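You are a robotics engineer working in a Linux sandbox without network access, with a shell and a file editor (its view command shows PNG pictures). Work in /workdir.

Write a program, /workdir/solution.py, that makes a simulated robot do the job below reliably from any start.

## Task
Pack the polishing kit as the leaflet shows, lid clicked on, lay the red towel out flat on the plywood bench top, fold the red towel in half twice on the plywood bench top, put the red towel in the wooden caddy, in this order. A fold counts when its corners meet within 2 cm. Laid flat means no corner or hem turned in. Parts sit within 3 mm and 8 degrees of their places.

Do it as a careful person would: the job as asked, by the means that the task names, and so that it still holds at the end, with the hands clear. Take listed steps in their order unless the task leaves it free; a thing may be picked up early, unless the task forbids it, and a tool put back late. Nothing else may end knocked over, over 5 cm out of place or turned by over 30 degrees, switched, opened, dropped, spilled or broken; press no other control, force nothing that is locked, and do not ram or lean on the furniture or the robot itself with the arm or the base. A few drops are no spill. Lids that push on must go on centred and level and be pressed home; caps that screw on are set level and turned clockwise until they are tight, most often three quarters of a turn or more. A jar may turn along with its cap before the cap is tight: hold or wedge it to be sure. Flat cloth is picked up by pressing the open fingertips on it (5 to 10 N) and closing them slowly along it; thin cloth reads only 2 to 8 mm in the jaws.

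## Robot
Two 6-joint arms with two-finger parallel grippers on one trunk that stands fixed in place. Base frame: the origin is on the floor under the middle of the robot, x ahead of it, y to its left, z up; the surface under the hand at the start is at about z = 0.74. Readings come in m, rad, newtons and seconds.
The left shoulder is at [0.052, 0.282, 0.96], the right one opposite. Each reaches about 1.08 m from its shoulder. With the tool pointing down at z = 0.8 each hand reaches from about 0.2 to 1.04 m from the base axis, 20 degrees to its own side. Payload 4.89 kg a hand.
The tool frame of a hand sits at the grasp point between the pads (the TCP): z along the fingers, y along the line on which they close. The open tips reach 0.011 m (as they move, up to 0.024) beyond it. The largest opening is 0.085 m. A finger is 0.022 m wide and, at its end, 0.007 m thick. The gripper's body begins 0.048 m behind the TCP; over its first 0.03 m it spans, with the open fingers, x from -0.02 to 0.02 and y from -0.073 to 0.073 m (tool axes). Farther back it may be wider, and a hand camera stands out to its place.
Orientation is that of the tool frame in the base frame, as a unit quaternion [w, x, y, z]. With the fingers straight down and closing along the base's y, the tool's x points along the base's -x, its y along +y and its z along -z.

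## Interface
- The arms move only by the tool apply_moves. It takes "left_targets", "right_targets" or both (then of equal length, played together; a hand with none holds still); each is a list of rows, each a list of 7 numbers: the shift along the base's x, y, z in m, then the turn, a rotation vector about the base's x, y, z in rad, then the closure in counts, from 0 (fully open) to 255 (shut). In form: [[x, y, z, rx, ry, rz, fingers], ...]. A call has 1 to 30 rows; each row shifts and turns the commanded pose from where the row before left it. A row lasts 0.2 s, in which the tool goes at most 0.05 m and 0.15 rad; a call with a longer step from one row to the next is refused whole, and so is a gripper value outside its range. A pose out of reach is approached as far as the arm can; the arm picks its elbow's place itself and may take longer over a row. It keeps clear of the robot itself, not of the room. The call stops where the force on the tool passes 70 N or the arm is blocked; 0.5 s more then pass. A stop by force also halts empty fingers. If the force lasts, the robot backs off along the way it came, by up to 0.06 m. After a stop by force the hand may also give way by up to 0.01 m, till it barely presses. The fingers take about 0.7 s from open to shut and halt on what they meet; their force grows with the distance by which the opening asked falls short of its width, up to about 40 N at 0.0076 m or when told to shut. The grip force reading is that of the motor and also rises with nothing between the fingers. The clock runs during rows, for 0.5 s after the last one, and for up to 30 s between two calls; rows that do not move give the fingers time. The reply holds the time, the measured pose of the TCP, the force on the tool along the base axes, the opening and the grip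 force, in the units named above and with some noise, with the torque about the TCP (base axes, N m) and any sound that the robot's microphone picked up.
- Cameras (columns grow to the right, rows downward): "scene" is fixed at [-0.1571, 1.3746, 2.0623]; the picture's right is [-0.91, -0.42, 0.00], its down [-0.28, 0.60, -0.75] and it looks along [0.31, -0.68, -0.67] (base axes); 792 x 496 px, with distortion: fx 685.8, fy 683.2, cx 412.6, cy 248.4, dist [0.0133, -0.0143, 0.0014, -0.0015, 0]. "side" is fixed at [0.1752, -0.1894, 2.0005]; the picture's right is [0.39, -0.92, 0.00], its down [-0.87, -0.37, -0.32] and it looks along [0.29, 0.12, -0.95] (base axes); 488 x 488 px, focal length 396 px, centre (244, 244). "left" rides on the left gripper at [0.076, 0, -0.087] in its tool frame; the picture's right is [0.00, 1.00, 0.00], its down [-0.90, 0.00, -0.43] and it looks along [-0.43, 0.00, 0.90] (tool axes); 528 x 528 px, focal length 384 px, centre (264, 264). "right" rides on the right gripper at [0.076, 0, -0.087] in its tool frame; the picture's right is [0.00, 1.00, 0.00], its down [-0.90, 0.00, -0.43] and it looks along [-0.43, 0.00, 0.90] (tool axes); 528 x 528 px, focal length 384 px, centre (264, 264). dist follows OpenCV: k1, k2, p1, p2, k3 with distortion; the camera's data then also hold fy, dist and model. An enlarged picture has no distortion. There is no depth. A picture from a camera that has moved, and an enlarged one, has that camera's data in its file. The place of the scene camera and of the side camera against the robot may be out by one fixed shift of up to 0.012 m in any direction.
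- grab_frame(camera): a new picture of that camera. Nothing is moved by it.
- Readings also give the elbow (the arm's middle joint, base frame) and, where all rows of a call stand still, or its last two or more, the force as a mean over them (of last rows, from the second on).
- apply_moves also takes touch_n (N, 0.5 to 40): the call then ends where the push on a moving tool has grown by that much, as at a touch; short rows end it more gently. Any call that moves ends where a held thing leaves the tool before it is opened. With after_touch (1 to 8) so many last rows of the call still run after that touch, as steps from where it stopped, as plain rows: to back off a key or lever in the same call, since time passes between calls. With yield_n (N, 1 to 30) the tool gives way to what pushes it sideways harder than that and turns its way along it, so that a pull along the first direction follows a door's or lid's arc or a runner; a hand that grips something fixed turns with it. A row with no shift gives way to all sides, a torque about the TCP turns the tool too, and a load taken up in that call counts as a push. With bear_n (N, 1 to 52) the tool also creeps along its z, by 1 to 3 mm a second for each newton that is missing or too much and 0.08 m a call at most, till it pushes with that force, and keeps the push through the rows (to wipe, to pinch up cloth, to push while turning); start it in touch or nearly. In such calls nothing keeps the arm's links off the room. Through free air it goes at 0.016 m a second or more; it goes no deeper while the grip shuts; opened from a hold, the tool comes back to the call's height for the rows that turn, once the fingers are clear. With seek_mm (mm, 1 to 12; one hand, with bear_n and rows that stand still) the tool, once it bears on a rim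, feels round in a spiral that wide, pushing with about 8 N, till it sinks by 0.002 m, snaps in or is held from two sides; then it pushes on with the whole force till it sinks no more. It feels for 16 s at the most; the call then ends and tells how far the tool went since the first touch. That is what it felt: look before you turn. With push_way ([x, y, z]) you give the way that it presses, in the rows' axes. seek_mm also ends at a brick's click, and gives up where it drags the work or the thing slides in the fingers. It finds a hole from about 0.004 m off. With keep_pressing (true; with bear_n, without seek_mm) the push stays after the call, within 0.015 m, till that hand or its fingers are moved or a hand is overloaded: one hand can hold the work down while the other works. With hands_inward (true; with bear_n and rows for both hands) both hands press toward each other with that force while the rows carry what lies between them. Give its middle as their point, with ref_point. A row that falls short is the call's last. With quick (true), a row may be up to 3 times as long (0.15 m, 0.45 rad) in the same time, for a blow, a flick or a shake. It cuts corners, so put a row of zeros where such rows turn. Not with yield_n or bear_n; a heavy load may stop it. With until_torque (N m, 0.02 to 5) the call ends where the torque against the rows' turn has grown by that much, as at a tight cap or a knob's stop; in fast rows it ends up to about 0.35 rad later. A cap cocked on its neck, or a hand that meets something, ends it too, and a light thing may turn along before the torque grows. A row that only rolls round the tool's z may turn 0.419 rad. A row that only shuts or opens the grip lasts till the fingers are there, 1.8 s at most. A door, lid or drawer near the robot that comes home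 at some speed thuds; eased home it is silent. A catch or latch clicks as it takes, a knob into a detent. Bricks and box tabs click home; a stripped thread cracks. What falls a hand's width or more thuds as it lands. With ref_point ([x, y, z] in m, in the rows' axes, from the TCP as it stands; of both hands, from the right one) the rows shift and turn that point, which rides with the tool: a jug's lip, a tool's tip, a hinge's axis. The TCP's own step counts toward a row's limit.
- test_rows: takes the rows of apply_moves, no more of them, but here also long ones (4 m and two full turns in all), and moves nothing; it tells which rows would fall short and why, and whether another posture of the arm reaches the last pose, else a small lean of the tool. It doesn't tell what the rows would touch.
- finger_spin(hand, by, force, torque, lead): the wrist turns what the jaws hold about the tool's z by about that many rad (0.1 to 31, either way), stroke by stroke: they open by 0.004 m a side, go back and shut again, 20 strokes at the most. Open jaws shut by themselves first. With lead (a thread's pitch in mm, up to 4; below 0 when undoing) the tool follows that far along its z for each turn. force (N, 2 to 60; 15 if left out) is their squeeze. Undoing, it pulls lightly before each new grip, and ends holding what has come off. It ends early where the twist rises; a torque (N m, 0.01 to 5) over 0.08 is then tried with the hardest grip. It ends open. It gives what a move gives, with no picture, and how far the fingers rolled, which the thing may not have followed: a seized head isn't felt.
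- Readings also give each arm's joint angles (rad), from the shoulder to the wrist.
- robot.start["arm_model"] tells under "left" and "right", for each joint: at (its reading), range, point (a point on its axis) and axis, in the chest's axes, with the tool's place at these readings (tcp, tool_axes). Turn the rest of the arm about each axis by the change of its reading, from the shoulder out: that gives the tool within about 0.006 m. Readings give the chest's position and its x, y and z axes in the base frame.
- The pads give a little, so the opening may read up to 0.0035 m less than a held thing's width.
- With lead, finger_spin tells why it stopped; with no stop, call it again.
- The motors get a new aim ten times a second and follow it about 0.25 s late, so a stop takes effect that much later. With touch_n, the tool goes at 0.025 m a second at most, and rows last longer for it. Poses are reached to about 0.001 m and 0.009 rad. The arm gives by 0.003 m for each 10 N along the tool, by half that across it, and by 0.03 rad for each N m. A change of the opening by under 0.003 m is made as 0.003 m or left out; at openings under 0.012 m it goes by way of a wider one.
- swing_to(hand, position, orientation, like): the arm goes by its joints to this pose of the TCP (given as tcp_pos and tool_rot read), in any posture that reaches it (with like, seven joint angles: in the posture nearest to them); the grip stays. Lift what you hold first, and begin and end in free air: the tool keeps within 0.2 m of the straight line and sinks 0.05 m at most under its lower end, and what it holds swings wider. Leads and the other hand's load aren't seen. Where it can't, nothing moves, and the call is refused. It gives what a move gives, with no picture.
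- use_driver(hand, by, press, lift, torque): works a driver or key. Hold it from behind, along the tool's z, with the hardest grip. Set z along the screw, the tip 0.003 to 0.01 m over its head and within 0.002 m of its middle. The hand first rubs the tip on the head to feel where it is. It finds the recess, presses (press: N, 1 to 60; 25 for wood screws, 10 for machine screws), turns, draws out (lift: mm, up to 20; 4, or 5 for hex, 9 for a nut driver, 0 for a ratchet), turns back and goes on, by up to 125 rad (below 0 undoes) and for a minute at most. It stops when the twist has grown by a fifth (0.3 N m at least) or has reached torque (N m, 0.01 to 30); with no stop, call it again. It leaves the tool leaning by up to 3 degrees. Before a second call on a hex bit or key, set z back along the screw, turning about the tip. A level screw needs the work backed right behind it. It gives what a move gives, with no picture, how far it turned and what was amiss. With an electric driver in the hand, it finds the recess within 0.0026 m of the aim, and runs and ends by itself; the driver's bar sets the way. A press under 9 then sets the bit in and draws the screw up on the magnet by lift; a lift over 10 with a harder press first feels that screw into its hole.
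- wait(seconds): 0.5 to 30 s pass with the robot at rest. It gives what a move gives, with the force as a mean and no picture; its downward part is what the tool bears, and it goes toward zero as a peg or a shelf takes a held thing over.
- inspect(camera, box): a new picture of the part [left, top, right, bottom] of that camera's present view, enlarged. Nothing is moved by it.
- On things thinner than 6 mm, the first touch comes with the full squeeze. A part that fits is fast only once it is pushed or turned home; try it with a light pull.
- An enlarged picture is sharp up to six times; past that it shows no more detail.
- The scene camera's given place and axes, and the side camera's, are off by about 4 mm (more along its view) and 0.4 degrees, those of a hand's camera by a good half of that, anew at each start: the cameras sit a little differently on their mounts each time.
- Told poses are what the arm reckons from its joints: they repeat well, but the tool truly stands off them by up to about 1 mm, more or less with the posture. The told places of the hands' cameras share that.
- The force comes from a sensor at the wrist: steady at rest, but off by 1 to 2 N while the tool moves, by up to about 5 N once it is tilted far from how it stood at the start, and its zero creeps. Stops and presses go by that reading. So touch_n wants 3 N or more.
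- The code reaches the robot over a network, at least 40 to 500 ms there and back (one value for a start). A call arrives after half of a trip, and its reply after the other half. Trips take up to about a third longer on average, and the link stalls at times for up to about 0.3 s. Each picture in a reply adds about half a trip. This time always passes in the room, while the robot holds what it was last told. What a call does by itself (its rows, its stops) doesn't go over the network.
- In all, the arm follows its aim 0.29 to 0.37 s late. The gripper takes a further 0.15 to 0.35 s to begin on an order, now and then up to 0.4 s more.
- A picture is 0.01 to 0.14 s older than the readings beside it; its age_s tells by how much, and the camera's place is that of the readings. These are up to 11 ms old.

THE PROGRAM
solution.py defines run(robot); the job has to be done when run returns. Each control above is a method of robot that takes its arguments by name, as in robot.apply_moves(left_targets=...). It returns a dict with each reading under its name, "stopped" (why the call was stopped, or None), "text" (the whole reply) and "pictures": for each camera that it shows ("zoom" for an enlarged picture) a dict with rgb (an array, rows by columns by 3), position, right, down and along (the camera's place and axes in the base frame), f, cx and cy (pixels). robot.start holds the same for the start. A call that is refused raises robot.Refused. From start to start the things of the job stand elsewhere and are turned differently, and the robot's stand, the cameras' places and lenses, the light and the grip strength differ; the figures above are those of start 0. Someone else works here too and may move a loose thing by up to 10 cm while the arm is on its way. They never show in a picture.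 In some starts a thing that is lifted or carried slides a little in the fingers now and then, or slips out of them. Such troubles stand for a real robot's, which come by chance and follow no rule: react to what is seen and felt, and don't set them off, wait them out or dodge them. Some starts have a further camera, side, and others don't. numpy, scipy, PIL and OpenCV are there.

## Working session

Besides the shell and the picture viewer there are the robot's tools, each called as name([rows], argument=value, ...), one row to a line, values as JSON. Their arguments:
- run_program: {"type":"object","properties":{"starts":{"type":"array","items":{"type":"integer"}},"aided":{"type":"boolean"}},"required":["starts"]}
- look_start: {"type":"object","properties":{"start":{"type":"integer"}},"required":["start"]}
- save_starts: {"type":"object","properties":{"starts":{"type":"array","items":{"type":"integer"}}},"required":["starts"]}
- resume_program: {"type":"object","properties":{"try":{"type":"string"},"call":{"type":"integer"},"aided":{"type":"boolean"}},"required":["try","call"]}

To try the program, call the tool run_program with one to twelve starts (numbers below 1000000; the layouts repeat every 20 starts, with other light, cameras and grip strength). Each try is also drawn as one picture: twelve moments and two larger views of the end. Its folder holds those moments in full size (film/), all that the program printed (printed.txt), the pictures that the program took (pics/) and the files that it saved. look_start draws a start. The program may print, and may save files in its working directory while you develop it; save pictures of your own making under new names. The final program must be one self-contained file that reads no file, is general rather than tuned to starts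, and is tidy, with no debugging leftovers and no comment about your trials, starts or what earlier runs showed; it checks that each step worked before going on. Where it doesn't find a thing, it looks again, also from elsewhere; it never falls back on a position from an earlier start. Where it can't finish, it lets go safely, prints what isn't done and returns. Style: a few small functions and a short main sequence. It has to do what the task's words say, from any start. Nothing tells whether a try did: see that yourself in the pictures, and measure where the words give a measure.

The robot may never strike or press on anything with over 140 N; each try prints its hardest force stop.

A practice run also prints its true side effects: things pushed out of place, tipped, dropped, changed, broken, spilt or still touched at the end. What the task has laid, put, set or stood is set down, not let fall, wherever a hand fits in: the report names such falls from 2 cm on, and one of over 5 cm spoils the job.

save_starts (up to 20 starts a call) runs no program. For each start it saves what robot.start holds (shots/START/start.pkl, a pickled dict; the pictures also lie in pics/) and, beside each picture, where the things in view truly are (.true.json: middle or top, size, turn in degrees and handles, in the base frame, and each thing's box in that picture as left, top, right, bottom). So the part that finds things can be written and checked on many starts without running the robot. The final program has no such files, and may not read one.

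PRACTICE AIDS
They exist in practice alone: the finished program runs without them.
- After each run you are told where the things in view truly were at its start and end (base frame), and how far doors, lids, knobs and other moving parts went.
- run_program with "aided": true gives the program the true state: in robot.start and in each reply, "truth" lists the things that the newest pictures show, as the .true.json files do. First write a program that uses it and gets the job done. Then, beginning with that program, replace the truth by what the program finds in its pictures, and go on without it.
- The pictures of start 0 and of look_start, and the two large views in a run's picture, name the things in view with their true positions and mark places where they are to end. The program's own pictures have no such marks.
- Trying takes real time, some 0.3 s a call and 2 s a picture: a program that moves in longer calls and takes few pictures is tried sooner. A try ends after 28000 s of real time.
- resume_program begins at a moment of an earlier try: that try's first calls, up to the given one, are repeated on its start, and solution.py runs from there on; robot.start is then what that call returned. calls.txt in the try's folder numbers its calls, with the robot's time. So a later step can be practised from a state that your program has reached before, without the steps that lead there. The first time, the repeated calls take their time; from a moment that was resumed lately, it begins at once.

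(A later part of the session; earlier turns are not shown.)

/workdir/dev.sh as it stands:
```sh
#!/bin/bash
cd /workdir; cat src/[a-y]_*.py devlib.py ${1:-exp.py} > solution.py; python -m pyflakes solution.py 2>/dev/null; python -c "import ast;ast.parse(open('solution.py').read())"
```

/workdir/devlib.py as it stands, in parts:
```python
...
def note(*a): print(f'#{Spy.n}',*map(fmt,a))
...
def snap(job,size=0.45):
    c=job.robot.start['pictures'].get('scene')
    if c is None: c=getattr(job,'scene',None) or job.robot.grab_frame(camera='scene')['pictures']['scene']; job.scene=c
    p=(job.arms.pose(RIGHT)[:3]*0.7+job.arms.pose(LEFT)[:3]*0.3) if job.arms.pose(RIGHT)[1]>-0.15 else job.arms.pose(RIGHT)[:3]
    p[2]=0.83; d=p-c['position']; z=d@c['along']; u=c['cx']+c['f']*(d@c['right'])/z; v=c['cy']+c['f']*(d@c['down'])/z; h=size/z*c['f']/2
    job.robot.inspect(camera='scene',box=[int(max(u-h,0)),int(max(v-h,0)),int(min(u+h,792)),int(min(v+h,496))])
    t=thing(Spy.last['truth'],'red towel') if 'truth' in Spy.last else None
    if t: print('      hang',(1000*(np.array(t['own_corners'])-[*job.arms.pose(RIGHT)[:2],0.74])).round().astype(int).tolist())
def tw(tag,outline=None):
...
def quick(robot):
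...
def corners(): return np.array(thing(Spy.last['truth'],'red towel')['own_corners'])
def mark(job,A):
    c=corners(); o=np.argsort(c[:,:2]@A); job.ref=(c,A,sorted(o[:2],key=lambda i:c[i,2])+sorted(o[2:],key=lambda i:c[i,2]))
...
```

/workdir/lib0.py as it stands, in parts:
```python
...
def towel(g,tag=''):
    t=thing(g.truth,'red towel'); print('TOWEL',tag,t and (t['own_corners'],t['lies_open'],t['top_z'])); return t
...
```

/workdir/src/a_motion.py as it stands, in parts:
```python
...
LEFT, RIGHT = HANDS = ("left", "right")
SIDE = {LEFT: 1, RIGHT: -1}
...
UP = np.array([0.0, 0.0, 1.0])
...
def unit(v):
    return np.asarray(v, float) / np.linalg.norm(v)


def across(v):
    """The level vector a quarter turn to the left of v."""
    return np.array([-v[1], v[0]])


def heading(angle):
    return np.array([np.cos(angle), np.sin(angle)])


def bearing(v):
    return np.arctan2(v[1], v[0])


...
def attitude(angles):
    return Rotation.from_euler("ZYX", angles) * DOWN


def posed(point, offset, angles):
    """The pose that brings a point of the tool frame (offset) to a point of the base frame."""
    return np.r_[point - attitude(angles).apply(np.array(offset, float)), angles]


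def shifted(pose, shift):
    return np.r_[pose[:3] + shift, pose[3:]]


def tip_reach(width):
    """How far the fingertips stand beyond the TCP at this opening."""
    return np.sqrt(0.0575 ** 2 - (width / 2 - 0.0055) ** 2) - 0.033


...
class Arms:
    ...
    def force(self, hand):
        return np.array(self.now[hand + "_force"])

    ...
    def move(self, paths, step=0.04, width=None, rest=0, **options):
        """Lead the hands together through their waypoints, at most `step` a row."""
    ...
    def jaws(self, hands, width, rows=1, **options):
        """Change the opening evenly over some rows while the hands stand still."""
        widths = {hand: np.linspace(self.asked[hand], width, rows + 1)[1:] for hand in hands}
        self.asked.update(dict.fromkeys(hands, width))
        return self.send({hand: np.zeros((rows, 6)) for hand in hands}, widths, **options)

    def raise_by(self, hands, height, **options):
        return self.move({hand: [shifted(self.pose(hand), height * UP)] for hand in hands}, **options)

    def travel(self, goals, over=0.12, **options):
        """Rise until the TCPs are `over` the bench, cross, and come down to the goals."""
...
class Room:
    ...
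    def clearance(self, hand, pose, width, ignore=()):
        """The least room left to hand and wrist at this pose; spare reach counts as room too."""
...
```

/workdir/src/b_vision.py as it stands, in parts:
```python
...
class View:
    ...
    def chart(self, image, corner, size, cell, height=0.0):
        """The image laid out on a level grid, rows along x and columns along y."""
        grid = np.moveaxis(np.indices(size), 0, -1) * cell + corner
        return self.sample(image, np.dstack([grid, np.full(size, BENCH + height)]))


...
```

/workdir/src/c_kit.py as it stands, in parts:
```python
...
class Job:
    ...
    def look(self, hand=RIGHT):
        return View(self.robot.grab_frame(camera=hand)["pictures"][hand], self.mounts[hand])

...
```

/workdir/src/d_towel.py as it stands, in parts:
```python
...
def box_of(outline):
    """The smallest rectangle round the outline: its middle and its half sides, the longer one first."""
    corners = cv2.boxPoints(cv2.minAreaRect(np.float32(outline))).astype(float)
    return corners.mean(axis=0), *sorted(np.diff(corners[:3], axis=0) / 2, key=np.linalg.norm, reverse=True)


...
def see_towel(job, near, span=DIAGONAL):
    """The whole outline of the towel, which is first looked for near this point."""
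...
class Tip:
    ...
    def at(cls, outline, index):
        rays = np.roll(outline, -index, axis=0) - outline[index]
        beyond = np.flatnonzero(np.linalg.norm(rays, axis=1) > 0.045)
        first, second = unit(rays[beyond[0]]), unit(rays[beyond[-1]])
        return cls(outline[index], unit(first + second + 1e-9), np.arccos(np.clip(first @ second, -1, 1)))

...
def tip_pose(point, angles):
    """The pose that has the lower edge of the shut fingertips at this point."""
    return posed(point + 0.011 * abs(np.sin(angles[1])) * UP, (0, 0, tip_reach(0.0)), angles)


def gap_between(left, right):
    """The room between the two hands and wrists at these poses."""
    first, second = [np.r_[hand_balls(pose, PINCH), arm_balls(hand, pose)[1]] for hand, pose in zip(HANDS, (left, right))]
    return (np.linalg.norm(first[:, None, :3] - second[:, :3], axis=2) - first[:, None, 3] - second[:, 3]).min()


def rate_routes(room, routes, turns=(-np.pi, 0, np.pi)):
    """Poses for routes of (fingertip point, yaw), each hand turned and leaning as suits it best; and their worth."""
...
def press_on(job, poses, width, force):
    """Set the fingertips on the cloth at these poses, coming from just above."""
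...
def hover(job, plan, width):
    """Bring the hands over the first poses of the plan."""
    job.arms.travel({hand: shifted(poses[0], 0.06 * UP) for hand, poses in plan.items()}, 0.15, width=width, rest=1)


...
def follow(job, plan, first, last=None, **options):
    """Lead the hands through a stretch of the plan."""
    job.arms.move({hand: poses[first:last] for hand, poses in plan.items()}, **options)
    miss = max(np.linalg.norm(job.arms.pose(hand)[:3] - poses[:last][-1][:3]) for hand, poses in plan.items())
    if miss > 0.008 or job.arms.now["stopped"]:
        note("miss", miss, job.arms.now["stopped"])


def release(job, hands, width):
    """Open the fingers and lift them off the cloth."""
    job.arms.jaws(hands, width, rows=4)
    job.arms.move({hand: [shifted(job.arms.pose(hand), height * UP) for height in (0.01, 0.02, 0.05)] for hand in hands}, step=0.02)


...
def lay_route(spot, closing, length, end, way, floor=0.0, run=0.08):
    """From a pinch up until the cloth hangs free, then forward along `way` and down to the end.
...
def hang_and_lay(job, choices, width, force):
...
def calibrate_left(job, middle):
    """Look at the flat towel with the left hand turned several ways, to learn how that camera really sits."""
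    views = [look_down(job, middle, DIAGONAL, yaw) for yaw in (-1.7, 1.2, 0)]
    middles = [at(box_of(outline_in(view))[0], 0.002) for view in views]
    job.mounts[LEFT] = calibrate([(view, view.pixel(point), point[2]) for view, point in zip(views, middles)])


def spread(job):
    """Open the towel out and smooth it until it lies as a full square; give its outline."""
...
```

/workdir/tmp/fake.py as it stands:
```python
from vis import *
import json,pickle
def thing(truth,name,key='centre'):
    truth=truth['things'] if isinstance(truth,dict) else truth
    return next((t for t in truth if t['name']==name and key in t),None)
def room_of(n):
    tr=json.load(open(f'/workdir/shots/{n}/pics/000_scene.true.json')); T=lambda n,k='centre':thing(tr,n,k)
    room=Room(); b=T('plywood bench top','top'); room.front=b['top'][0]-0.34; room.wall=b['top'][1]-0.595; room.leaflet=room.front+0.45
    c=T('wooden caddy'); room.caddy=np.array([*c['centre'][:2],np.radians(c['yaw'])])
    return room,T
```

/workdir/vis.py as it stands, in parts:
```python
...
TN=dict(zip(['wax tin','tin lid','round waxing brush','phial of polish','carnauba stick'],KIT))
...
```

View /workdir/tmp/sheet.png

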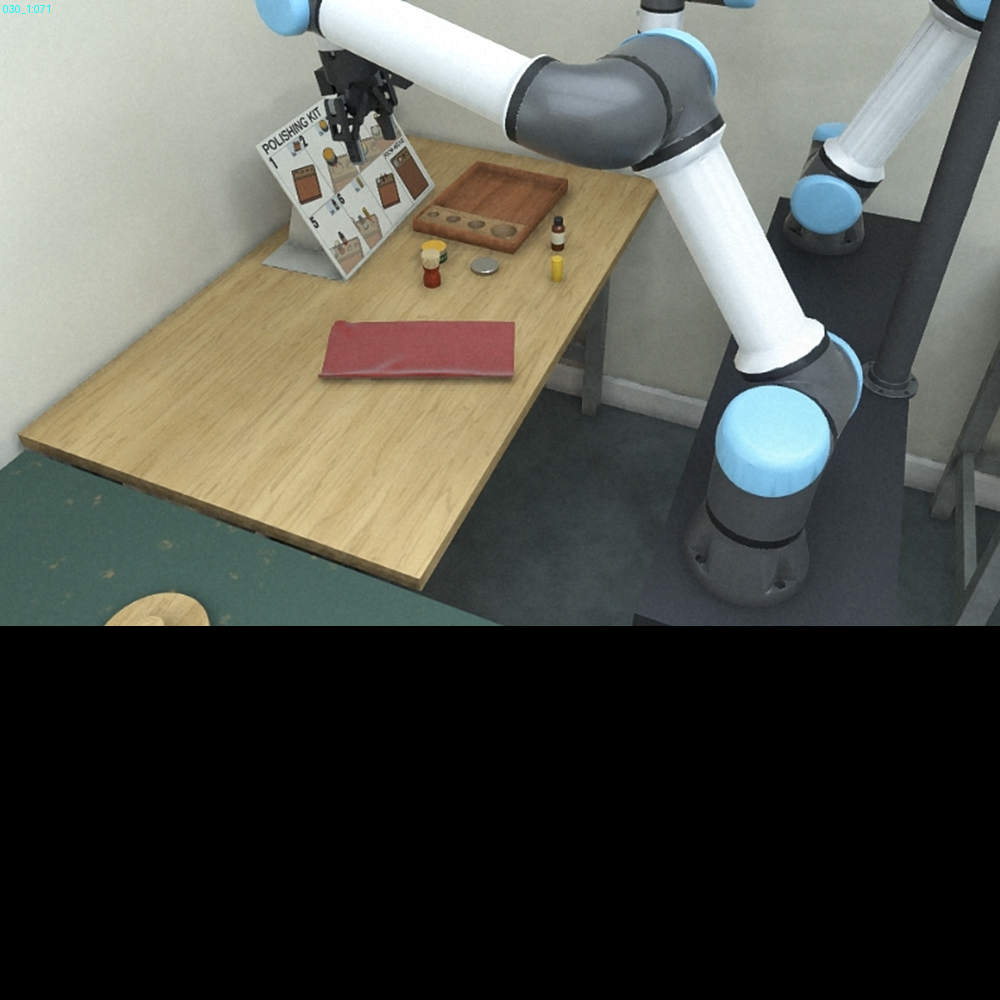

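```bash
cd /workdir
cat > src/e_fold.py <<'E'

# ---------------------------------------------------------------- folding

OVERHANG = 0.024


def corners_of(outline):
    """The corners of a four-sided outline that lies about square to the bench: [near, far][right, left]."""
    middle, *halves = box_of(outline)
    ahead, aside = sorted(halves, key=lambda half: -abs(unit(half)[0]))
    axes = np.array([ahead * np.sign(ahead[0]), aside * np.sign(aside[1])])
    local = (outline - middle) @ np.linalg.inv(axes)
    sides = [[np.polyfit(*local[(sign * local[:, axis] > 0.6) & (abs(local[:, 1 - axis]) < 0.8)][:, [1 - axis, axis]].T, 1)
              for sign in (-1, 1)] for axis in (0, 1)]
    return middle + np.array([[np.linalg.solve([[1, -end[0]], [-side[0], 1]], [end[1], side[1]])
                               for side in sides[1]] for end in sides[0]]) @ axes


def lanes(ends, inset):
    """For each hand, the point of a side (right end, left end) that lies this far in from its end."""
    way = inset * unit(ends[1] - ends[0])
    return {LEFT: ends[1] - way, RIGHT: ends[0] + way}


def find_front(view, outline, guess):
    """The x of the bench's near edge on both sides of the towel."""
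    cell, corner = 0.0005, np.array([guess - 0.03, outline[:, 1].min() - 0.05])
    size = (120, int((np.ptp(outline[:, 1]) + 0.1) / cell))
    wood = view.chart(1 - view.shares["grey"] - view.shares["black"], corner, size, cell)
    warmth = view.chart(view.tint[..., 1] + view.tint[..., 2], corner, size, cell)
    profile = np.median(np.c_[warmth[:, :80], warmth[:, -80:]], axis=1)
    return corner[0] + cell * ndimage.gaussian_filter1d(np.exp(profile), 2, order=1).argmax()


def tilted(point, yaw, lean, tilt, width=0.0):
    """The pose with the fingertips about this point and the hand then tipped to point forward."""
    turn = Rotation.from_rotvec([0, -tilt, 0]) * Rotation.from_euler("ZY", (yaw, lean))
    return posed(point, (0, 0, tip_reach(width)), turn.as_euler("ZYX"))


def fold_once(job, outline, y):
    middle, *halves = box_of(outline)
    line = max((*halves, *-np.array(halves)), key=lambda half: half[1])
    way, half = np.array([0.0, 1.0]), np.linalg.norm(line) - 0.02
    home = np.array([job.room.front + 0.18, y + 0.065])
    hang_and_lay(job, [{hand: lay_route(middle + SIDE[hand] * half * unit(line), across(line), 0.155,
                                        home + [SIDE[hand] * half, 0], way) for hand in HANDS}], 0.04, 7)
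    release(job, HANDS, 0.04)


def drag(job, spots, shifts, force=4):
    """Slide the towel under the fingertips."""
    plan = {hand: [tip_pose(at(spot + share * shifts[hand]), (-SIDE[hand] * np.pi / 2, -0.3, 0)) for share in (0, 1)]
            for hand, spot in spots.items()}
    hover(job, plan, 0.0)
    press_on(job, {hand: shifted(poses[0], 0.004 * UP) for hand, poses in plan.items()}, 0.0, force)
    job.arms.move({hand: [np.r_[poses[1][:2], job.arms.pose(hand)[2:]]] for hand, poses in plan.items()},
                  step=0.006, bear_n=force, push_way=[0, 0, -1])
    job.arms.raise_by(HANDS, 0.04, step=0.02)


def take_hem(job, spots, angles, tilt):
    """Scoop up the hem that stands out over the bench's edge and grip it by its faces."""
    arms, width, edge = job.arms, 0.07, job.room.front - 0.005
    up = np.array([np.cos(tilt), 0, np.sin(tilt)])

    def pose(hand, back, low, width, tilt=tilt):
        return tilted(at((edge - back, spots[hand][1]), low) + up * width / 2, *angles[hand], tilt, width)

    low = 0.012 - width * up[2]
    arms.travel({hand: pose(hand, 0, 0.08, width, 0) for hand in spots}, 0.1, width=width)
    arms.move({hand: [pose(hand, 0.025, 0.04, width), pose(hand, 0.025, low, width), pose(hand, 0, low, width)] for hand in spots}, step=0.015, rest=1)
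    rel('under', job)
    for share in (0.66, 0.33, 0):
        arms.move({hand: [pose(hand, 0, 0.004 + share * (low - 0.004), share * width)] for hand in spots}, step=0.006, width=share * width)
        rel('shut', job)
E
cat > exp.py <<'E'
def rel(tag,job):
    job.robot.inspect(camera='right',box=[114,200,414,500]); p=job.arms.pose(RIGHT); p=p[:3]+attitude(p[3:]).apply([0,0,0.024]); d=(corners()-[*p[:2],0.74])[job.ref[2]]*1000
    print(tag,'w',round(job.arms.width(LEFT)*1000,1),round(job.arms.width(RIGHT)*1000,1),'x',d[:,0].round(),'y',d[:,1].round(),'z',d[:,2].round(),'F',job.arms.force(RIGHT))
def fold2(job,y):
    room,arms=job.room,job.arms; mark(job,np.array([1.,0]))
    outline=see_towel(job,(room.front+0.16,y),0.36); tw('fold1',outline); near,far=corners_of(outline)
    true=room.front; room.front=find_front(job.look(LEFT),outline,room.front); note('front',np.array([room.front-true]),(near-[true,y]).ravel(),(far-[true+0.326,y]).ravel())
    spots={h:p+[0.045,0] for h,p in lanes(near,0.025).items()}
    drag(job,spots,{h:np.array([room.front-OVERHANG+0.045-p[0],0]) for h,p in spots.items()})
    outline=see_towel(job,(room.front+0.14,y),0.36); tw('slid',outline); near,far=corners_of(outline); note('slid',(near-[true,y]).ravel(),(far-[true+0.326,y]).ravel(),'true',(corners()[job.ref[2],0]-true)[:2])
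    spots,goals=lanes(near,0.02),lanes(far,0.02); angles={h:(-SIDE[h]*np.pi/2,-0.3) for h in HANDS}; tilt=0.85
    take_hem(job,spots,angles,tilt)
    plan={}
    for h in HANDS:
        start=np.array([room.front-0.005,spots[h][1]]); depth=start[0]-spots[h][0]; end=goals[h]-[depth+0.002,0]; R=(end-start)[0]/2
        plan[h]=[tilted(at(start+k*(end-start),z),*angles[h],t) for k,z,t in [(0.02,0.025,tilt),(0.4,0.85*R,0.2),(0.5,0.92*R,0),(0.6,0.85*R,0),(0.96,0.025,-0.3),(1,0.012,-0.3)]]
    follow(job,plan,0,3,step=0.012); rel('top',job); snap(job)
    follow(job,plan,3,step=0.012,rest=2); rel('down',job)
    arms.jaws(HANDS,0.016,rows=3); rel('open',job)
    arms.move({h:[shifted(p[-1],[0.025,0,0.002]),shifted(p[-1],[0.035,0,0.03])] for h,p in plan.items()},step=0.006); rel('up',job)
    outline=see_towel(job,(room.front+0.22,y),0.26); tw('fold2',outline)
def run(robot):
    job=quick(robot); room=job.room
    y=max(p[0][1] for p in room.places.values())+0.19
    outline=spread(job); calibrate_left(job,box_of(outline)[0]); outline=see_towel(job,box_of(outline)[0]); tw('flat',outline)
    fold_once(job,outline,y)
    fold2(job,y)
E
./dev.sh; cat > tmp/chk2.py <<'E'
from fake import *
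for n in range(20):
    room,T=room_of(n); y=max(T(k)['centre'][1] for k in TN if T(k))+0.19
    out=[]
    for yy in (y,0):
      P={h:tilted(at((room.front+0.3,yy+SIDE[h]*0.062),0.012),-SIDE[h]*np.pi/2,-0.3,-0.3) for h in HANDS}
      out+=[round(float(room.clearance(h,P[h],0.02)),3) for h in HANDS]+[round(float(gap_between(P[LEFT],P[RIGHT])),3)]
    c=np.array(T('red towel')['own_corners'])[:,:2]; m=(c[1]+c[3])/2; d=bearing(c[3]-c[1]); u=heading(d+np.pi/4); home=np.array([room.front+.18,y+.065])
    w=rate_routes(room,{h:lay_route(m+SIDE[h]*.143*u,across(u),0.155,home+[SIDE[h]*.143,0],np.array([0,1.])) for h in HANDS})[1]
    print(n,round(room.front,2),round(y,2),out,round(w,3))
E
cat vis.py | head -20; ./py tmp/chk2.py
```

```text
import sys; sys.path.insert(0,'/workdir')
from tools import *
import glob as _g
for f in sorted(_g.glob('/workdir/src/[a-y]_*.py')): exec(compile(open(f).read(),f,'exec'))
np.set_printoptions(precision=4,suppress=True,linewidth=170)
TN=dict(zip(['wax tin','tin lid','round waxing brush','phial of polish','carnauba stick'],KIT))
def logs(pat='011'):
    for r in sorted(_g.glob(f'/workdir/runs/{pat}*')):
        s=int(r.split('start')[1]); yield s,truth(s),pickle.load(open(r+'/log.pkl','rb'))
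PAL=dict(wood=(200,170,110),pale=(255,255,200),tray=(150,80,40),towel=(255,0,120),yellow=(255,255,0),grey=(180,200,255),black=(0,0,0),red=(255,0,0),brown=(70,30,0),green=(0,160,0))
def classes(v): return sum(v.shares[k][...,None]*np.array(c) for k,c in PAL.items()).astype(np.uint8)
0 0.35 0.18 [0.055, 0.055, 0.104, 0.055, 0.041, 0.104] 0.033
1 0.45 0.15 [0.055, 0.043, 0.104, 0.055, 0.041, 0.104] 0.033
2 0.45 0.23 [0.055, -0.001, 0.104, 0.055, 0.041, 0.104] 0.033
3 0.5 0.28 [0.055, -0.068, 0.104, 0.055, 0.041, 0.104] 0.03
4 0.5 0.22 [0.055, -0.035, 0.104, 0.055, 0.041, 0.104] 0.032
5 0.55 0.09 [0.03, -0.023, 0.104, 0.008, 0.008, 0.104] 0.021
6 0.55 0.09 [0.031, -0.024, 0.104, 0.008, 0.008, 0.104] 0.022
7 0.5 0.18 [0.055, -0.017, 0.104, 0.055, 0.041, 0.104] 0.032
8 0.5 0.2 [0.055, -0.025, 0.104, 0.055, 0.025, 0.104] 0.032
9 0.55 0.1 [0.032, -0.026, 0.104, 0.008, 0.008, 0.104] 0.024
10 0.35 0.28 [0.055, 0.05, 0.104, 0.055, 0.041, 0.104] 0.034
11 0.45 0.17 [0.055, 0.033, 0.104, 0.055, 0.041, 0.104] 0.033
12 0.5 0.15 [0.055, -0.004, 0.104, 0.055, 0.055, 0.104] 0.03
13 0.5 0.1 [0.055, 0.017, 0.104, 0.055, 0.041, 0.104] 0.029
14 0.35 0.3 [0.055, 0.038, 0.104, 0.055, 0.041, 0.104] 0.033
15 0.5 0.16 [0.055, -0.007, 0.104, 0.055, 0.049, 0.104] 0.033
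16 0.35 0.27 [0.055, 0.055, 0.104, 0.055, 0.041, 0.104] 0.034
17 0.45 0.18 [0.055, 0.024, 0.104, 0.055, 0.041, 0.104] 0.033
18 0.55 0.19 [0.045, -0.068, 0.104, 0.008, 0.008, 0.104] 0.028
19 0.45 0.2 [0.055, 0.014, 0.104, 0.055, 0.041, 0.104] 0.033
```

run_program(starts=[1,11,13,17], aided=true)

```text
start 1: the program ran to its end; ended at 216 s after 84 calls; force stops 1, the hardest at 76 N; side effects: none; picture: runs/032_start1/film.png
truly, at the start (base frame, m): wooden caddy middle [0.749, -0.358, 0.755], turned -2.0 degrees; wax tin middle [0.777, -0.127, 0.755], turned -88.0 degrees; round waxing brush middle [0.739, -0.043, 0.776], turned 24.0 degrees; phial of polish middle [0.561, -0.261, 0.776], turned -47.0 degrees; carnauba stick middle [0.521, -0.15, 0.765], turned 50.0 degrees; tin lid middle [0.668, -0.132, 0.745], turned -139.0 degrees; red towel middle [0.634, 0.195, 0.744], its own corners [[0.594, 0.167, 0.742], [0.493, 0.013, 0.741], [0.634, 0.237, 0.742], [0.787, 0.369, 0.741]], 68% lying open; plywood bench top top [0.79, -0.035, 0.74], turned -90.0 degrees; wooden caddy top [0.748, -0.395, 0.745], turned -2.0 degrees
truly, at the end (base frame, m): wooden caddy middle [0.749, -0.358, 0.755], turned -2.0 degrees; wax tin middle [0.777, -0.127, 0.755], turned -88.0 degrees; round waxing brush middle [0.739, -0.043, 0.776], turned 24.0 degrees; phial of polish middle [0.561, -0.261, 0.776], turned -47.0 degrees; carnauba stick middle [0.521, -0.15, 0.765], turned 50.0 degrees; tin lid middle [0.668, -0.132, 0.745], turned -139.0 degrees; red towel middle [0.659, -0.019, 0.756], its own corners [[0.704, 0.074, 0.741], [0.699, -0.011, 0.772], [0.692, -0.062, 0.755], [0.724, 0.019, 0.741]], 19% lying open; plywood bench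 top top [0.79, -0.035, 0.74], turned -90.0 degrees; wooden caddy top [0.748, -0.395, 0.745], turned -2.0 degrees
#40 TW flat open 0.990 top 8 01,12,23,30,02,13: 327 327 326 327 462 462 box 324 x 324 fill 0.961 area 0.954
#45 miss 0.020 None
#46 ! apply_moves stopped in row 5 (right hand): the force on the tool passed its limit at 76 N (the readings are from after the stop); the commanded pose is now the measured one []
#46 miss 0.255 stopped in row 5 (right hand): the force on the tool passed its limit at 76 N (the readings are from after the stop); the commanded pose is now the measured one
#52 TW fold1 open 0.290 top 51 01,12,23,30,02,13: 272 10 290 34 271 292 box 324 x 113 fill 0.789 area 0.272
       [[0, 0, 1], [-262, -75, 1], [-258, -85, 3], [26, -22, 1]]
#53 front [-8.5] [  50.9 -174.6    5.   -69. ] [  22.7 -187.2  -21.2  -88.5]
#62 TW slid open 0.310 top 47 01,12,23,30,02,13: 262 12 292 50 265 291 box 323 x 124 fill 0.769 area 0.292
       [[0, 0, 15], [-259, -42, -5], [-260, -54, -4], [32, -39, 1]]
#62 slid [ -52.6 -161.9   -6.7  -66. ] [-0.06 -0.23 -0.08 -0.12] true [-27. -28.]
under w 70.3 70.3 x [-16. -15. 241. 273.] y [12.  0. 54. 15.] z [-9. -9. 15.  1.] F [ 2.1  0.2 -0.6]
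shut w 46.5 46.5 x [-16. -14. 241. 273.] y [11.  0. 54. 15.] z [-8. -9. 15.  1.] F [ 2.  -0.1 -0.1]
shut w 23.1 23.1 x [-14.  -7. 240. 273.] y [12.  0. 54. 15.] z [-6. -3. 14.  1.] F [ 1.8  0.2 -0.2]
shut w 2.1 3.8 x [-15.  -9. 240. 273.] y [14.  1. 54. 15.] z [-2.  1. 15.  1.] F [ 1.6  0.3 -0.4]
top w 2.1 2.8 x [-36. -55. 116. 153.] y [ 23. -15.  88.  49.] z [ 95. 103.  12.   1.] F [0.7 8.8 1.9]
      hang [[116, 96, 12], [-37, 32, 95], [-60, -4, 103], [153, 57, 1]]
down w 2.1 2.8 x [ -9. -20.  20.  34.] y [ 27. -28. 107.  81.] z [33. 14. 31.  1.] F [ 8.8 22.7  3.2]
open w 16.1 16.1 x [-18. -25.  26.  36.] y [ 27. -29. 110.  77.] z [39. 18. 23.  1.] F [ 0.1 -1.2 -2. ]
up w 16.1 16.1 x [-15. -22. -10.  10.] y [ 65.  14. 150.  95.] z [32. 15.  1.  1.] F [-0.8 -0.9  0. ]
#84 TW fold2 open 0.190 top 52 01,12,23,30,02,13: 85 51 87 58 136 39 box 170 x 144 fill 0.771 area 0.178
       [[0, 0, 1], [-5, -85, 32], [-12, -136, 15], [20, -55, 1]]

start 11: the program ran to its end; ended at 208 s after 81 calls; force stops 0; side effects: none; picture: runs/032_start11/film.png
truly, at the start (base frame, m): wooden caddy middle [0.684, -0.364, 0.755], turned -31.0 degrees; wax tin middle [0.761, -0.022, 0.755], turned -90.0 degrees; round waxing brush middle [0.59, -0.049, 0.776], turned 129.0 degrees; phial of polish middle [0.5, -0.086, 0.776], turned -31.0 degrees; carnauba stick middle [0.521, -0.033, 0.765], turned -73.0 degrees; tin lid middle [0.789, -0.106, 0.745], turned 138.0 degrees; red towel middle [0.668, 0.24, 0.744], its own corners [[0.622, 0.222, 0.742], [0.485, 0.099, 0.741], [0.678, 0.28, 0.742], [0.858, 0.37, 0.741]], 68% lying open; plywood bench top top [0.79, 0.015, 0.74], turned -90.0 degrees; wooden caddy top [0.665, -0.395, 0.745], turned -31.0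 degrees
truly, at the end (base frame, m): wooden caddy middle [0.684, -0.364, 0.755], turned -31.0 degrees; wax tin middle [0.761, -0.022, 0.755], turned -90.0 degrees; round waxing brush middle [0.59, -0.049, 0.776], turned 129.0 degrees; phial of polish middle [0.5, -0.086, 0.776], turned -31.0 degrees; carnauba stick middle [0.521, -0.033, 0.765], turned -73.0 degrees; tin lid middle [0.789, -0.106, 0.745], turned 138.0 degrees; red towel middle [0.611, 0.174, 0.742], its own corners [[0.774, 0.092, 0.741], [0.445, 0.108, 0.741], [0.44, 0.105, 0.742], [0.767, 0.082, 0.741]], 52% lying open; plywood bench top top [0.79, 0.015, 0.74], turned -90.0 degrees; wooden caddy top [0.665, -0.395, 0.745], turned -31.0 degrees
#40 TW flat open 0.990 top 6 01,12,23,30,02,13: 327 327 326 326 461 463 box 326 x 326 fill 0.962 area 0.966
#50 TW fold1 open 0.510 top 16 01,12,23,30,02,13: 327 5 327 8 332 322 box 336 x 165 fill 0.966 area 0.507
#51 front [-12.] [ 13.1 -86.4  15.3  79.1] [ 21.6 -88.9  18.7  71.7]
#58 TW slid open 0.510 top 16 01,12,23,30,02,13: 328 5 328 9 333 323 box 336 x 169 fill 0.953 area 0.510
#58 slid [-34.9 -88.2 -34.1  77.4] [-25.6 -85.  -30.8  75.8] true [-27. -32.]
under w 69.9 70.3 x [-18. -23. 305. 310.] y [-16. -19. -17.  -9.] z [-3. -2.  1.  1.] F [-0.4  0.6 -0.8]
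shut w 46.0 46.4 x [-19. -24. 304. 309.] y [-15. -18. -16.  -8.] z [-3. -2.  1.  1.] F [-0.8  0.8 -0.8]
shut w 23.1 23.1 x [-18. -23. 305. 310.] y [-16. -19. -17.  -9.] z [-3. -2.  1.  1.] F [-0.7  1.5 -0.2]
shut w 0.0 0.0 x [-18. -23. 305. 310.] y [-16. -19. -17.  -9.] z [-3. -2.  1.  1.] F [-0.7  0.7 -1.8]
#68 miss 0.184 None
top w 0.0 0.0 x [-18. -23. 305. 310.] y [-15. -18. -16.  -8.] z [-3. -2.  1.  1.] F [-0.7  0.4 -1.4]
      hang [[326, -1, 1], [-2, -8, -3], [-7, -11, -2], [321, -9, 1]]
down w 0.0 0.0 x [-307. -312.   16.   22.] y [-15. -18. -18.  -9.] z [-2. -1.  1.  1.] F [-1.4  0.5 -0.4]
open w 16.0 16.0 x [-302. -307.   21.   27.] y [ -9. -12. -19.  -8.] z [0. 2. 1. 1.] F [-1.4  0.6 -0.4]
up w 16.0 16.0 x [-321. -326.    1.    8.] y [  5.   2. -21. -11.] z [1. 2. 1. 1.] F [-0.6  0.9 -1.1]
#81 TW fold2 open 0.520 top 14 01,12,23,30,02,13: 329 5 327 12 334 323 box 335 x 166 fill 0.956 area 0.502

start 13: the program crashed; ended at 185 s after 71 calls; force stops 1, the hardest at 76 N; side effects: kit polish is still touched; shop towel is still touched; picture: runs/032_start13/film.png
truly, at the start (base frame, m): wooden caddy middle [0.678, -0.313, 0.755], turned -90.0 degrees; wax tin middle [0.824, -0.116, 0.755], turned -46.0 degrees; round waxing brush middle [0.561, -0.14, 0.776], turned -112.0 degrees; phial of polish middle [0.627, -0.086, 0.776], turned 107.0 degrees; carnauba stick middle [0.667, -0.155, 0.765], turned 68.0 degrees; tin lid middle [0.721, -0.086, 0.745], turned 87.0 degrees; red towel middle [0.69, 0.194, 0.744], its own corners [[0.659, 0.155, 0.742], [0.603, -0.02, 0.741], [0.678, 0.234, 0.742], [0.789, 0.402, 0.741]], 68% lying open; plywood bench top top [0.84, -0.035, 0.74], turned -90.0 degrees; wooden caddy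 top [0.641, -0.313, 0.745], turned -90.0 degrees
truly, at the end (base frame, m): wooden caddy middle [0.678, -0.313, 0.755], turned -90.0 degrees; wax tin middle [0.824, -0.116, 0.755], turned -46.0 degrees; round waxing brush middle [0.561, -0.14, 0.776], turned -112.0 degrees; phial of polish middle [0.628, -0.086, 0.776], turned 107.0 degrees; carnauba stick middle [0.667, -0.155, 0.765], turned 68.0 degrees; tin lid middle [0.721, -0.086, 0.745], turned 87.0 degrees; red towel middle [0.668, -0.041, 0.754], its own corners [[0.804, 0.015, 0.743], [0.58, -0.099, 0.749], [0.602, -0.101, 0.741], [0.799, -0.004, 0.751]], 27% lying open; plywood bench top top [0.84, -0.035, 0.74], turned -90.0 degrees; wooden caddy top [0.641, -0.313, 0.745], turned -90.0 degrees; leaflet middle [0.997, -0.235, 0.873], turned -97.0 degrees
#57 TW flat open 1.000 top 6 01,12,23,30,02,13: 328 327 326 327 460 466 box 327 x 323 fill 0.964 area 0.963
#63 miss 0.020 None
#64 ! apply_moves stopped in row 4 (right hand): the force on the tool passed its limit at 76 N (the readings are from after the stop); the commanded pose is now the measured one []
#64 miss 0.267 stopped in row 4 (right hand): the force on the tool passed its limit at 76 N (the readings are from after the stop); the commanded pose is now the measured one
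#68 TW fold1 open 0.270 top 48 01,12,23,30,02,13: 252 23 218 19 231 239 box 267 x 141 fill 0.741 area 0.264
       [[0, 0, 4], [-225, -114, 7], [-202, -114, 1], [-5, -19, 11]]
#69 front [-9.5] [  42.1 -183.6   95.7  -82.6] [-0.02 -0.23 -0.02 -0.1 ]
#71 short [-1.2  0.2  1. ] [ 3.1 -0.3 18.7]
Traceback (most recent call last):
  File "solution.py", line 1243, in run
    fold2(job,y)
    ~~~~~^^^^^^^
  File "solution.py", line 1225, in fold2
    drag(job,spots,{h:np.array([room.front-OVERHANG+0.045-p[0],0]) for h,p in spots.items()})
    ~~~~^^^^^^^^^^^^^^^^^^^^^^^^^^^^^^^^^^^^^^^^^^^^^^^^^^^^^^^^^^^^^^^^^^^^^^^^^^^^^^^^^^^^^
  File "solution.py", line 1128, in drag
    press_on(job, {hand: shifted(poses[0], 0.004 * UP) for hand, poses in plan.items()}, 0.0, force)
    ~~~~~~~~^^^^^^^^^^^^^^^^^^^^^^^^^^^^^^^^^^^^^^^^^^^^^^^^^^^^^^^^^^^^^^^^^^^^^^^^^^^^^^^^^^^^^^^^
  File "solution.py", line 962, in press_on
    raise Trouble("a hand does not get to its place on the towel")
<run_path>.Trouble: a hand does not get to its place on the towel

start 17: the program ran to its end; ended at 192 s after 79 calls; force stops 1, the hardest at 80 N; side effects: none; picture: runs/032_start17/film.png
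truly, at the start (base frame, m): wooden caddy middle [0.683, -0.376, 0.755], turned 18.0 degrees; wax tin middle [0.778, -0.05, 0.755], turned -3.0 degrees; round waxing brush middle [0.584, -0.071, 0.776], turned -38.0 degrees; phial of polish middle [0.485, -0.05, 0.776], turned -170.0 degrees; carnauba stick middle [0.6, -0.148, 0.765], turned -24.0 degrees; tin lid middle [0.693, -0.005, 0.745], turned 99.0 degrees; red towel middle [0.629, 0.244, 0.744], its own corners [[0.595, 0.209, 0.742], [0.524, 0.039, 0.741], [0.621, 0.285, 0.742], [0.746, 0.443, 0.741]], 68% lying open; plywood bench top top [0.79, 0.015, 0.74], turned -90.0 degrees; wooden caddy top [0.694, -0.412, 0.745], turned 18.0 degrees
truly, at the end (base frame, m): wooden caddy middle [0.683, -0.376, 0.755], turned 18.0 degrees; wax tin middle [0.778, -0.05, 0.755], turned -3.0 degrees; round waxing brush middle [0.584, -0.071, 0.776], turned -38.0 degrees; phial of polish middle [0.485, -0.05, 0.776], turned -170.0 degrees; carnauba stick middle [0.6, -0.148, 0.765], turned -24.0 degrees; tin lid middle [0.7, -0.009, 0.745], turned 101.0 degrees; red towel middle [0.675, 0.024, 0.756], its own corners [[0.71, 0.095, 0.741], [0.641, -0.01, 0.763], [0.68, -0.047, 0.747], [0.737, 0.043, 0.741]], 16% lying open; plywood bench top top [0.79, 0.015, 0.74], turned -90.0 degrees; wooden caddy top [0.694, -0.412, 0.745], turned 18.0 degrees
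#35 TW flat open 1.000 top 8 01,12,23,30,02,13: 327 328 327 325 461 464 box 326 x 326 fill 0.955 area 0.960
#40 miss 0.017 None
#41 ! apply_moves stopped in row 5 (right hand): the force on the tool passed its limit at 80 N (the readings are from after the stop); the commanded pose is now the measured one []
#41 miss 0.258 stopped in row 5 (right hand): the force on the tool passed its limit at 80 N (the readings are from after the stop); the commanded pose is now the measured one
#47 TW fold1 open 0.290 top 49 01,12,23,30,02,13: 276 52 268 59 259 295 box 326 x 113 fill 0.799 area 0.280
       [[0, 0, 1], [-269, -62, 1], [-238, -104, 1], [26, -53, 2]]
#48 front [-10.] [  37.5 -176.7    2.4  -66.9] [  20.7 -198.5  -15.7 -105.5]
#57 TW slid open 0.290 top 48 01,12,23,30,02,13: 279 51 276 51 266 298 box 325 x 118 fill 0.777 area 0.281
       [[0, 0, 1], [-273, -58, -8], [-246, -102, 1], [25, -45, 1]]
#57 slid [ -23.4 -175.   -56.3  -62.3] [-0.04 -0.2  -0.08 -0.11] true [-27.   0.]
under w 70.4 70.0 x [-15.  12. 258. 283.] y [  3. -41.  61.  16.] z [-8.  2.  1.  1.] F [ 1.6  1.4 -1. ]
shut w 46.4 46.8 x [-15.  12. 258. 283.] y [  3. -41.  61.  16.] z [-8.  2.  1.  1.] F [ 1.7  1.1 -1.5]
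shut w 23.2 22.8 x [-13.  17. 258. 283.] y [  3. -41.  61.  16.] z [-8.  1.  1.  1.] F [ 1.6  1.4 -1.2]
shut w 0.0 2.8 x [-14.  18. 257. 283.] y [  3. -42.  61.  16.] z [-9.  1.  1.  1.] F [ 2.   1.5 -1.3]
top w 0.0 2.8 x [-34.  -2. 119. 146.] y [-13. -48.  80.  34.] z [40. 77.  2.  1.] F [-0.8 -0.7 -0.8]
      hang [[119, 87, 2], [-33, -4, 37], [-1, -40, 76], [146, 41, 1]]
down w 0.0 4.4 x [-88. -56. -29.   6.] y [-10. -43.  92.  48.] z [26.  8.  1.  1.] F [-3.5 -1.4  8. ]
open w 15.6 15.6 x [-90. -58. -32.   6.] y [-12. -43.  92.  48.] z [26.  7.  1.  1.] F [-1.2 -1.5  0. ]
up w 16.0 15.6 x [-109.  -70.  -40.  -13.] y [-10. -48.  93.  42.] z [23.  7.  1.  1.] F [-1.  -1.8 -0.3]
#79 TW fold2 open 0.160 top 49 01,12,23,30,02,13: 125 53 106 58 145 109 box 159 x 132 fill 0.767 area 0.152
       [[0, 0, 1], [-69, -105, 23], [-30, -142, 7], [27, -52, 1]]
```

```bash
cd /workdir; sed -n 43,49p runs/032_start1/calls.txt | cut -c1-400; ls runs/032_start1/film; grep -n "" runs/032_start1/printed.txt | head -3; ls runs/032_start1
```

```text
43 114.0 s apply_moves
44 123.1 s apply_moves
45 129.8 s apply_moves
46 131.6 s apply_moves
47 136.2 s apply_moves
48 137.9 s apply_moves
49 142.3 s apply_moves
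00_0s.png
01_9s.png
02_35s.png
03_49s.png
04_69s.png
05_82s.png
06_104s.png
07_123s.png
08_146s.png
09_166s.png
10_197s.png
11_216s.png
1:#40 TW flat open 0.990 top 8 01,12,23,30,02,13: 327 327 326 327 462 462 box 324 x 324 fill 0.961 area 0.954
2:#45 miss 0.020 None
3:#46 ! apply_moves stopped in row 5 (right hand): the force on the tool passed its limit at 76 N (the readings are from after the stop); the commanded pose is now the measured one []
calls.txt
film
film.png
pics
printed.txt
solution.py
```

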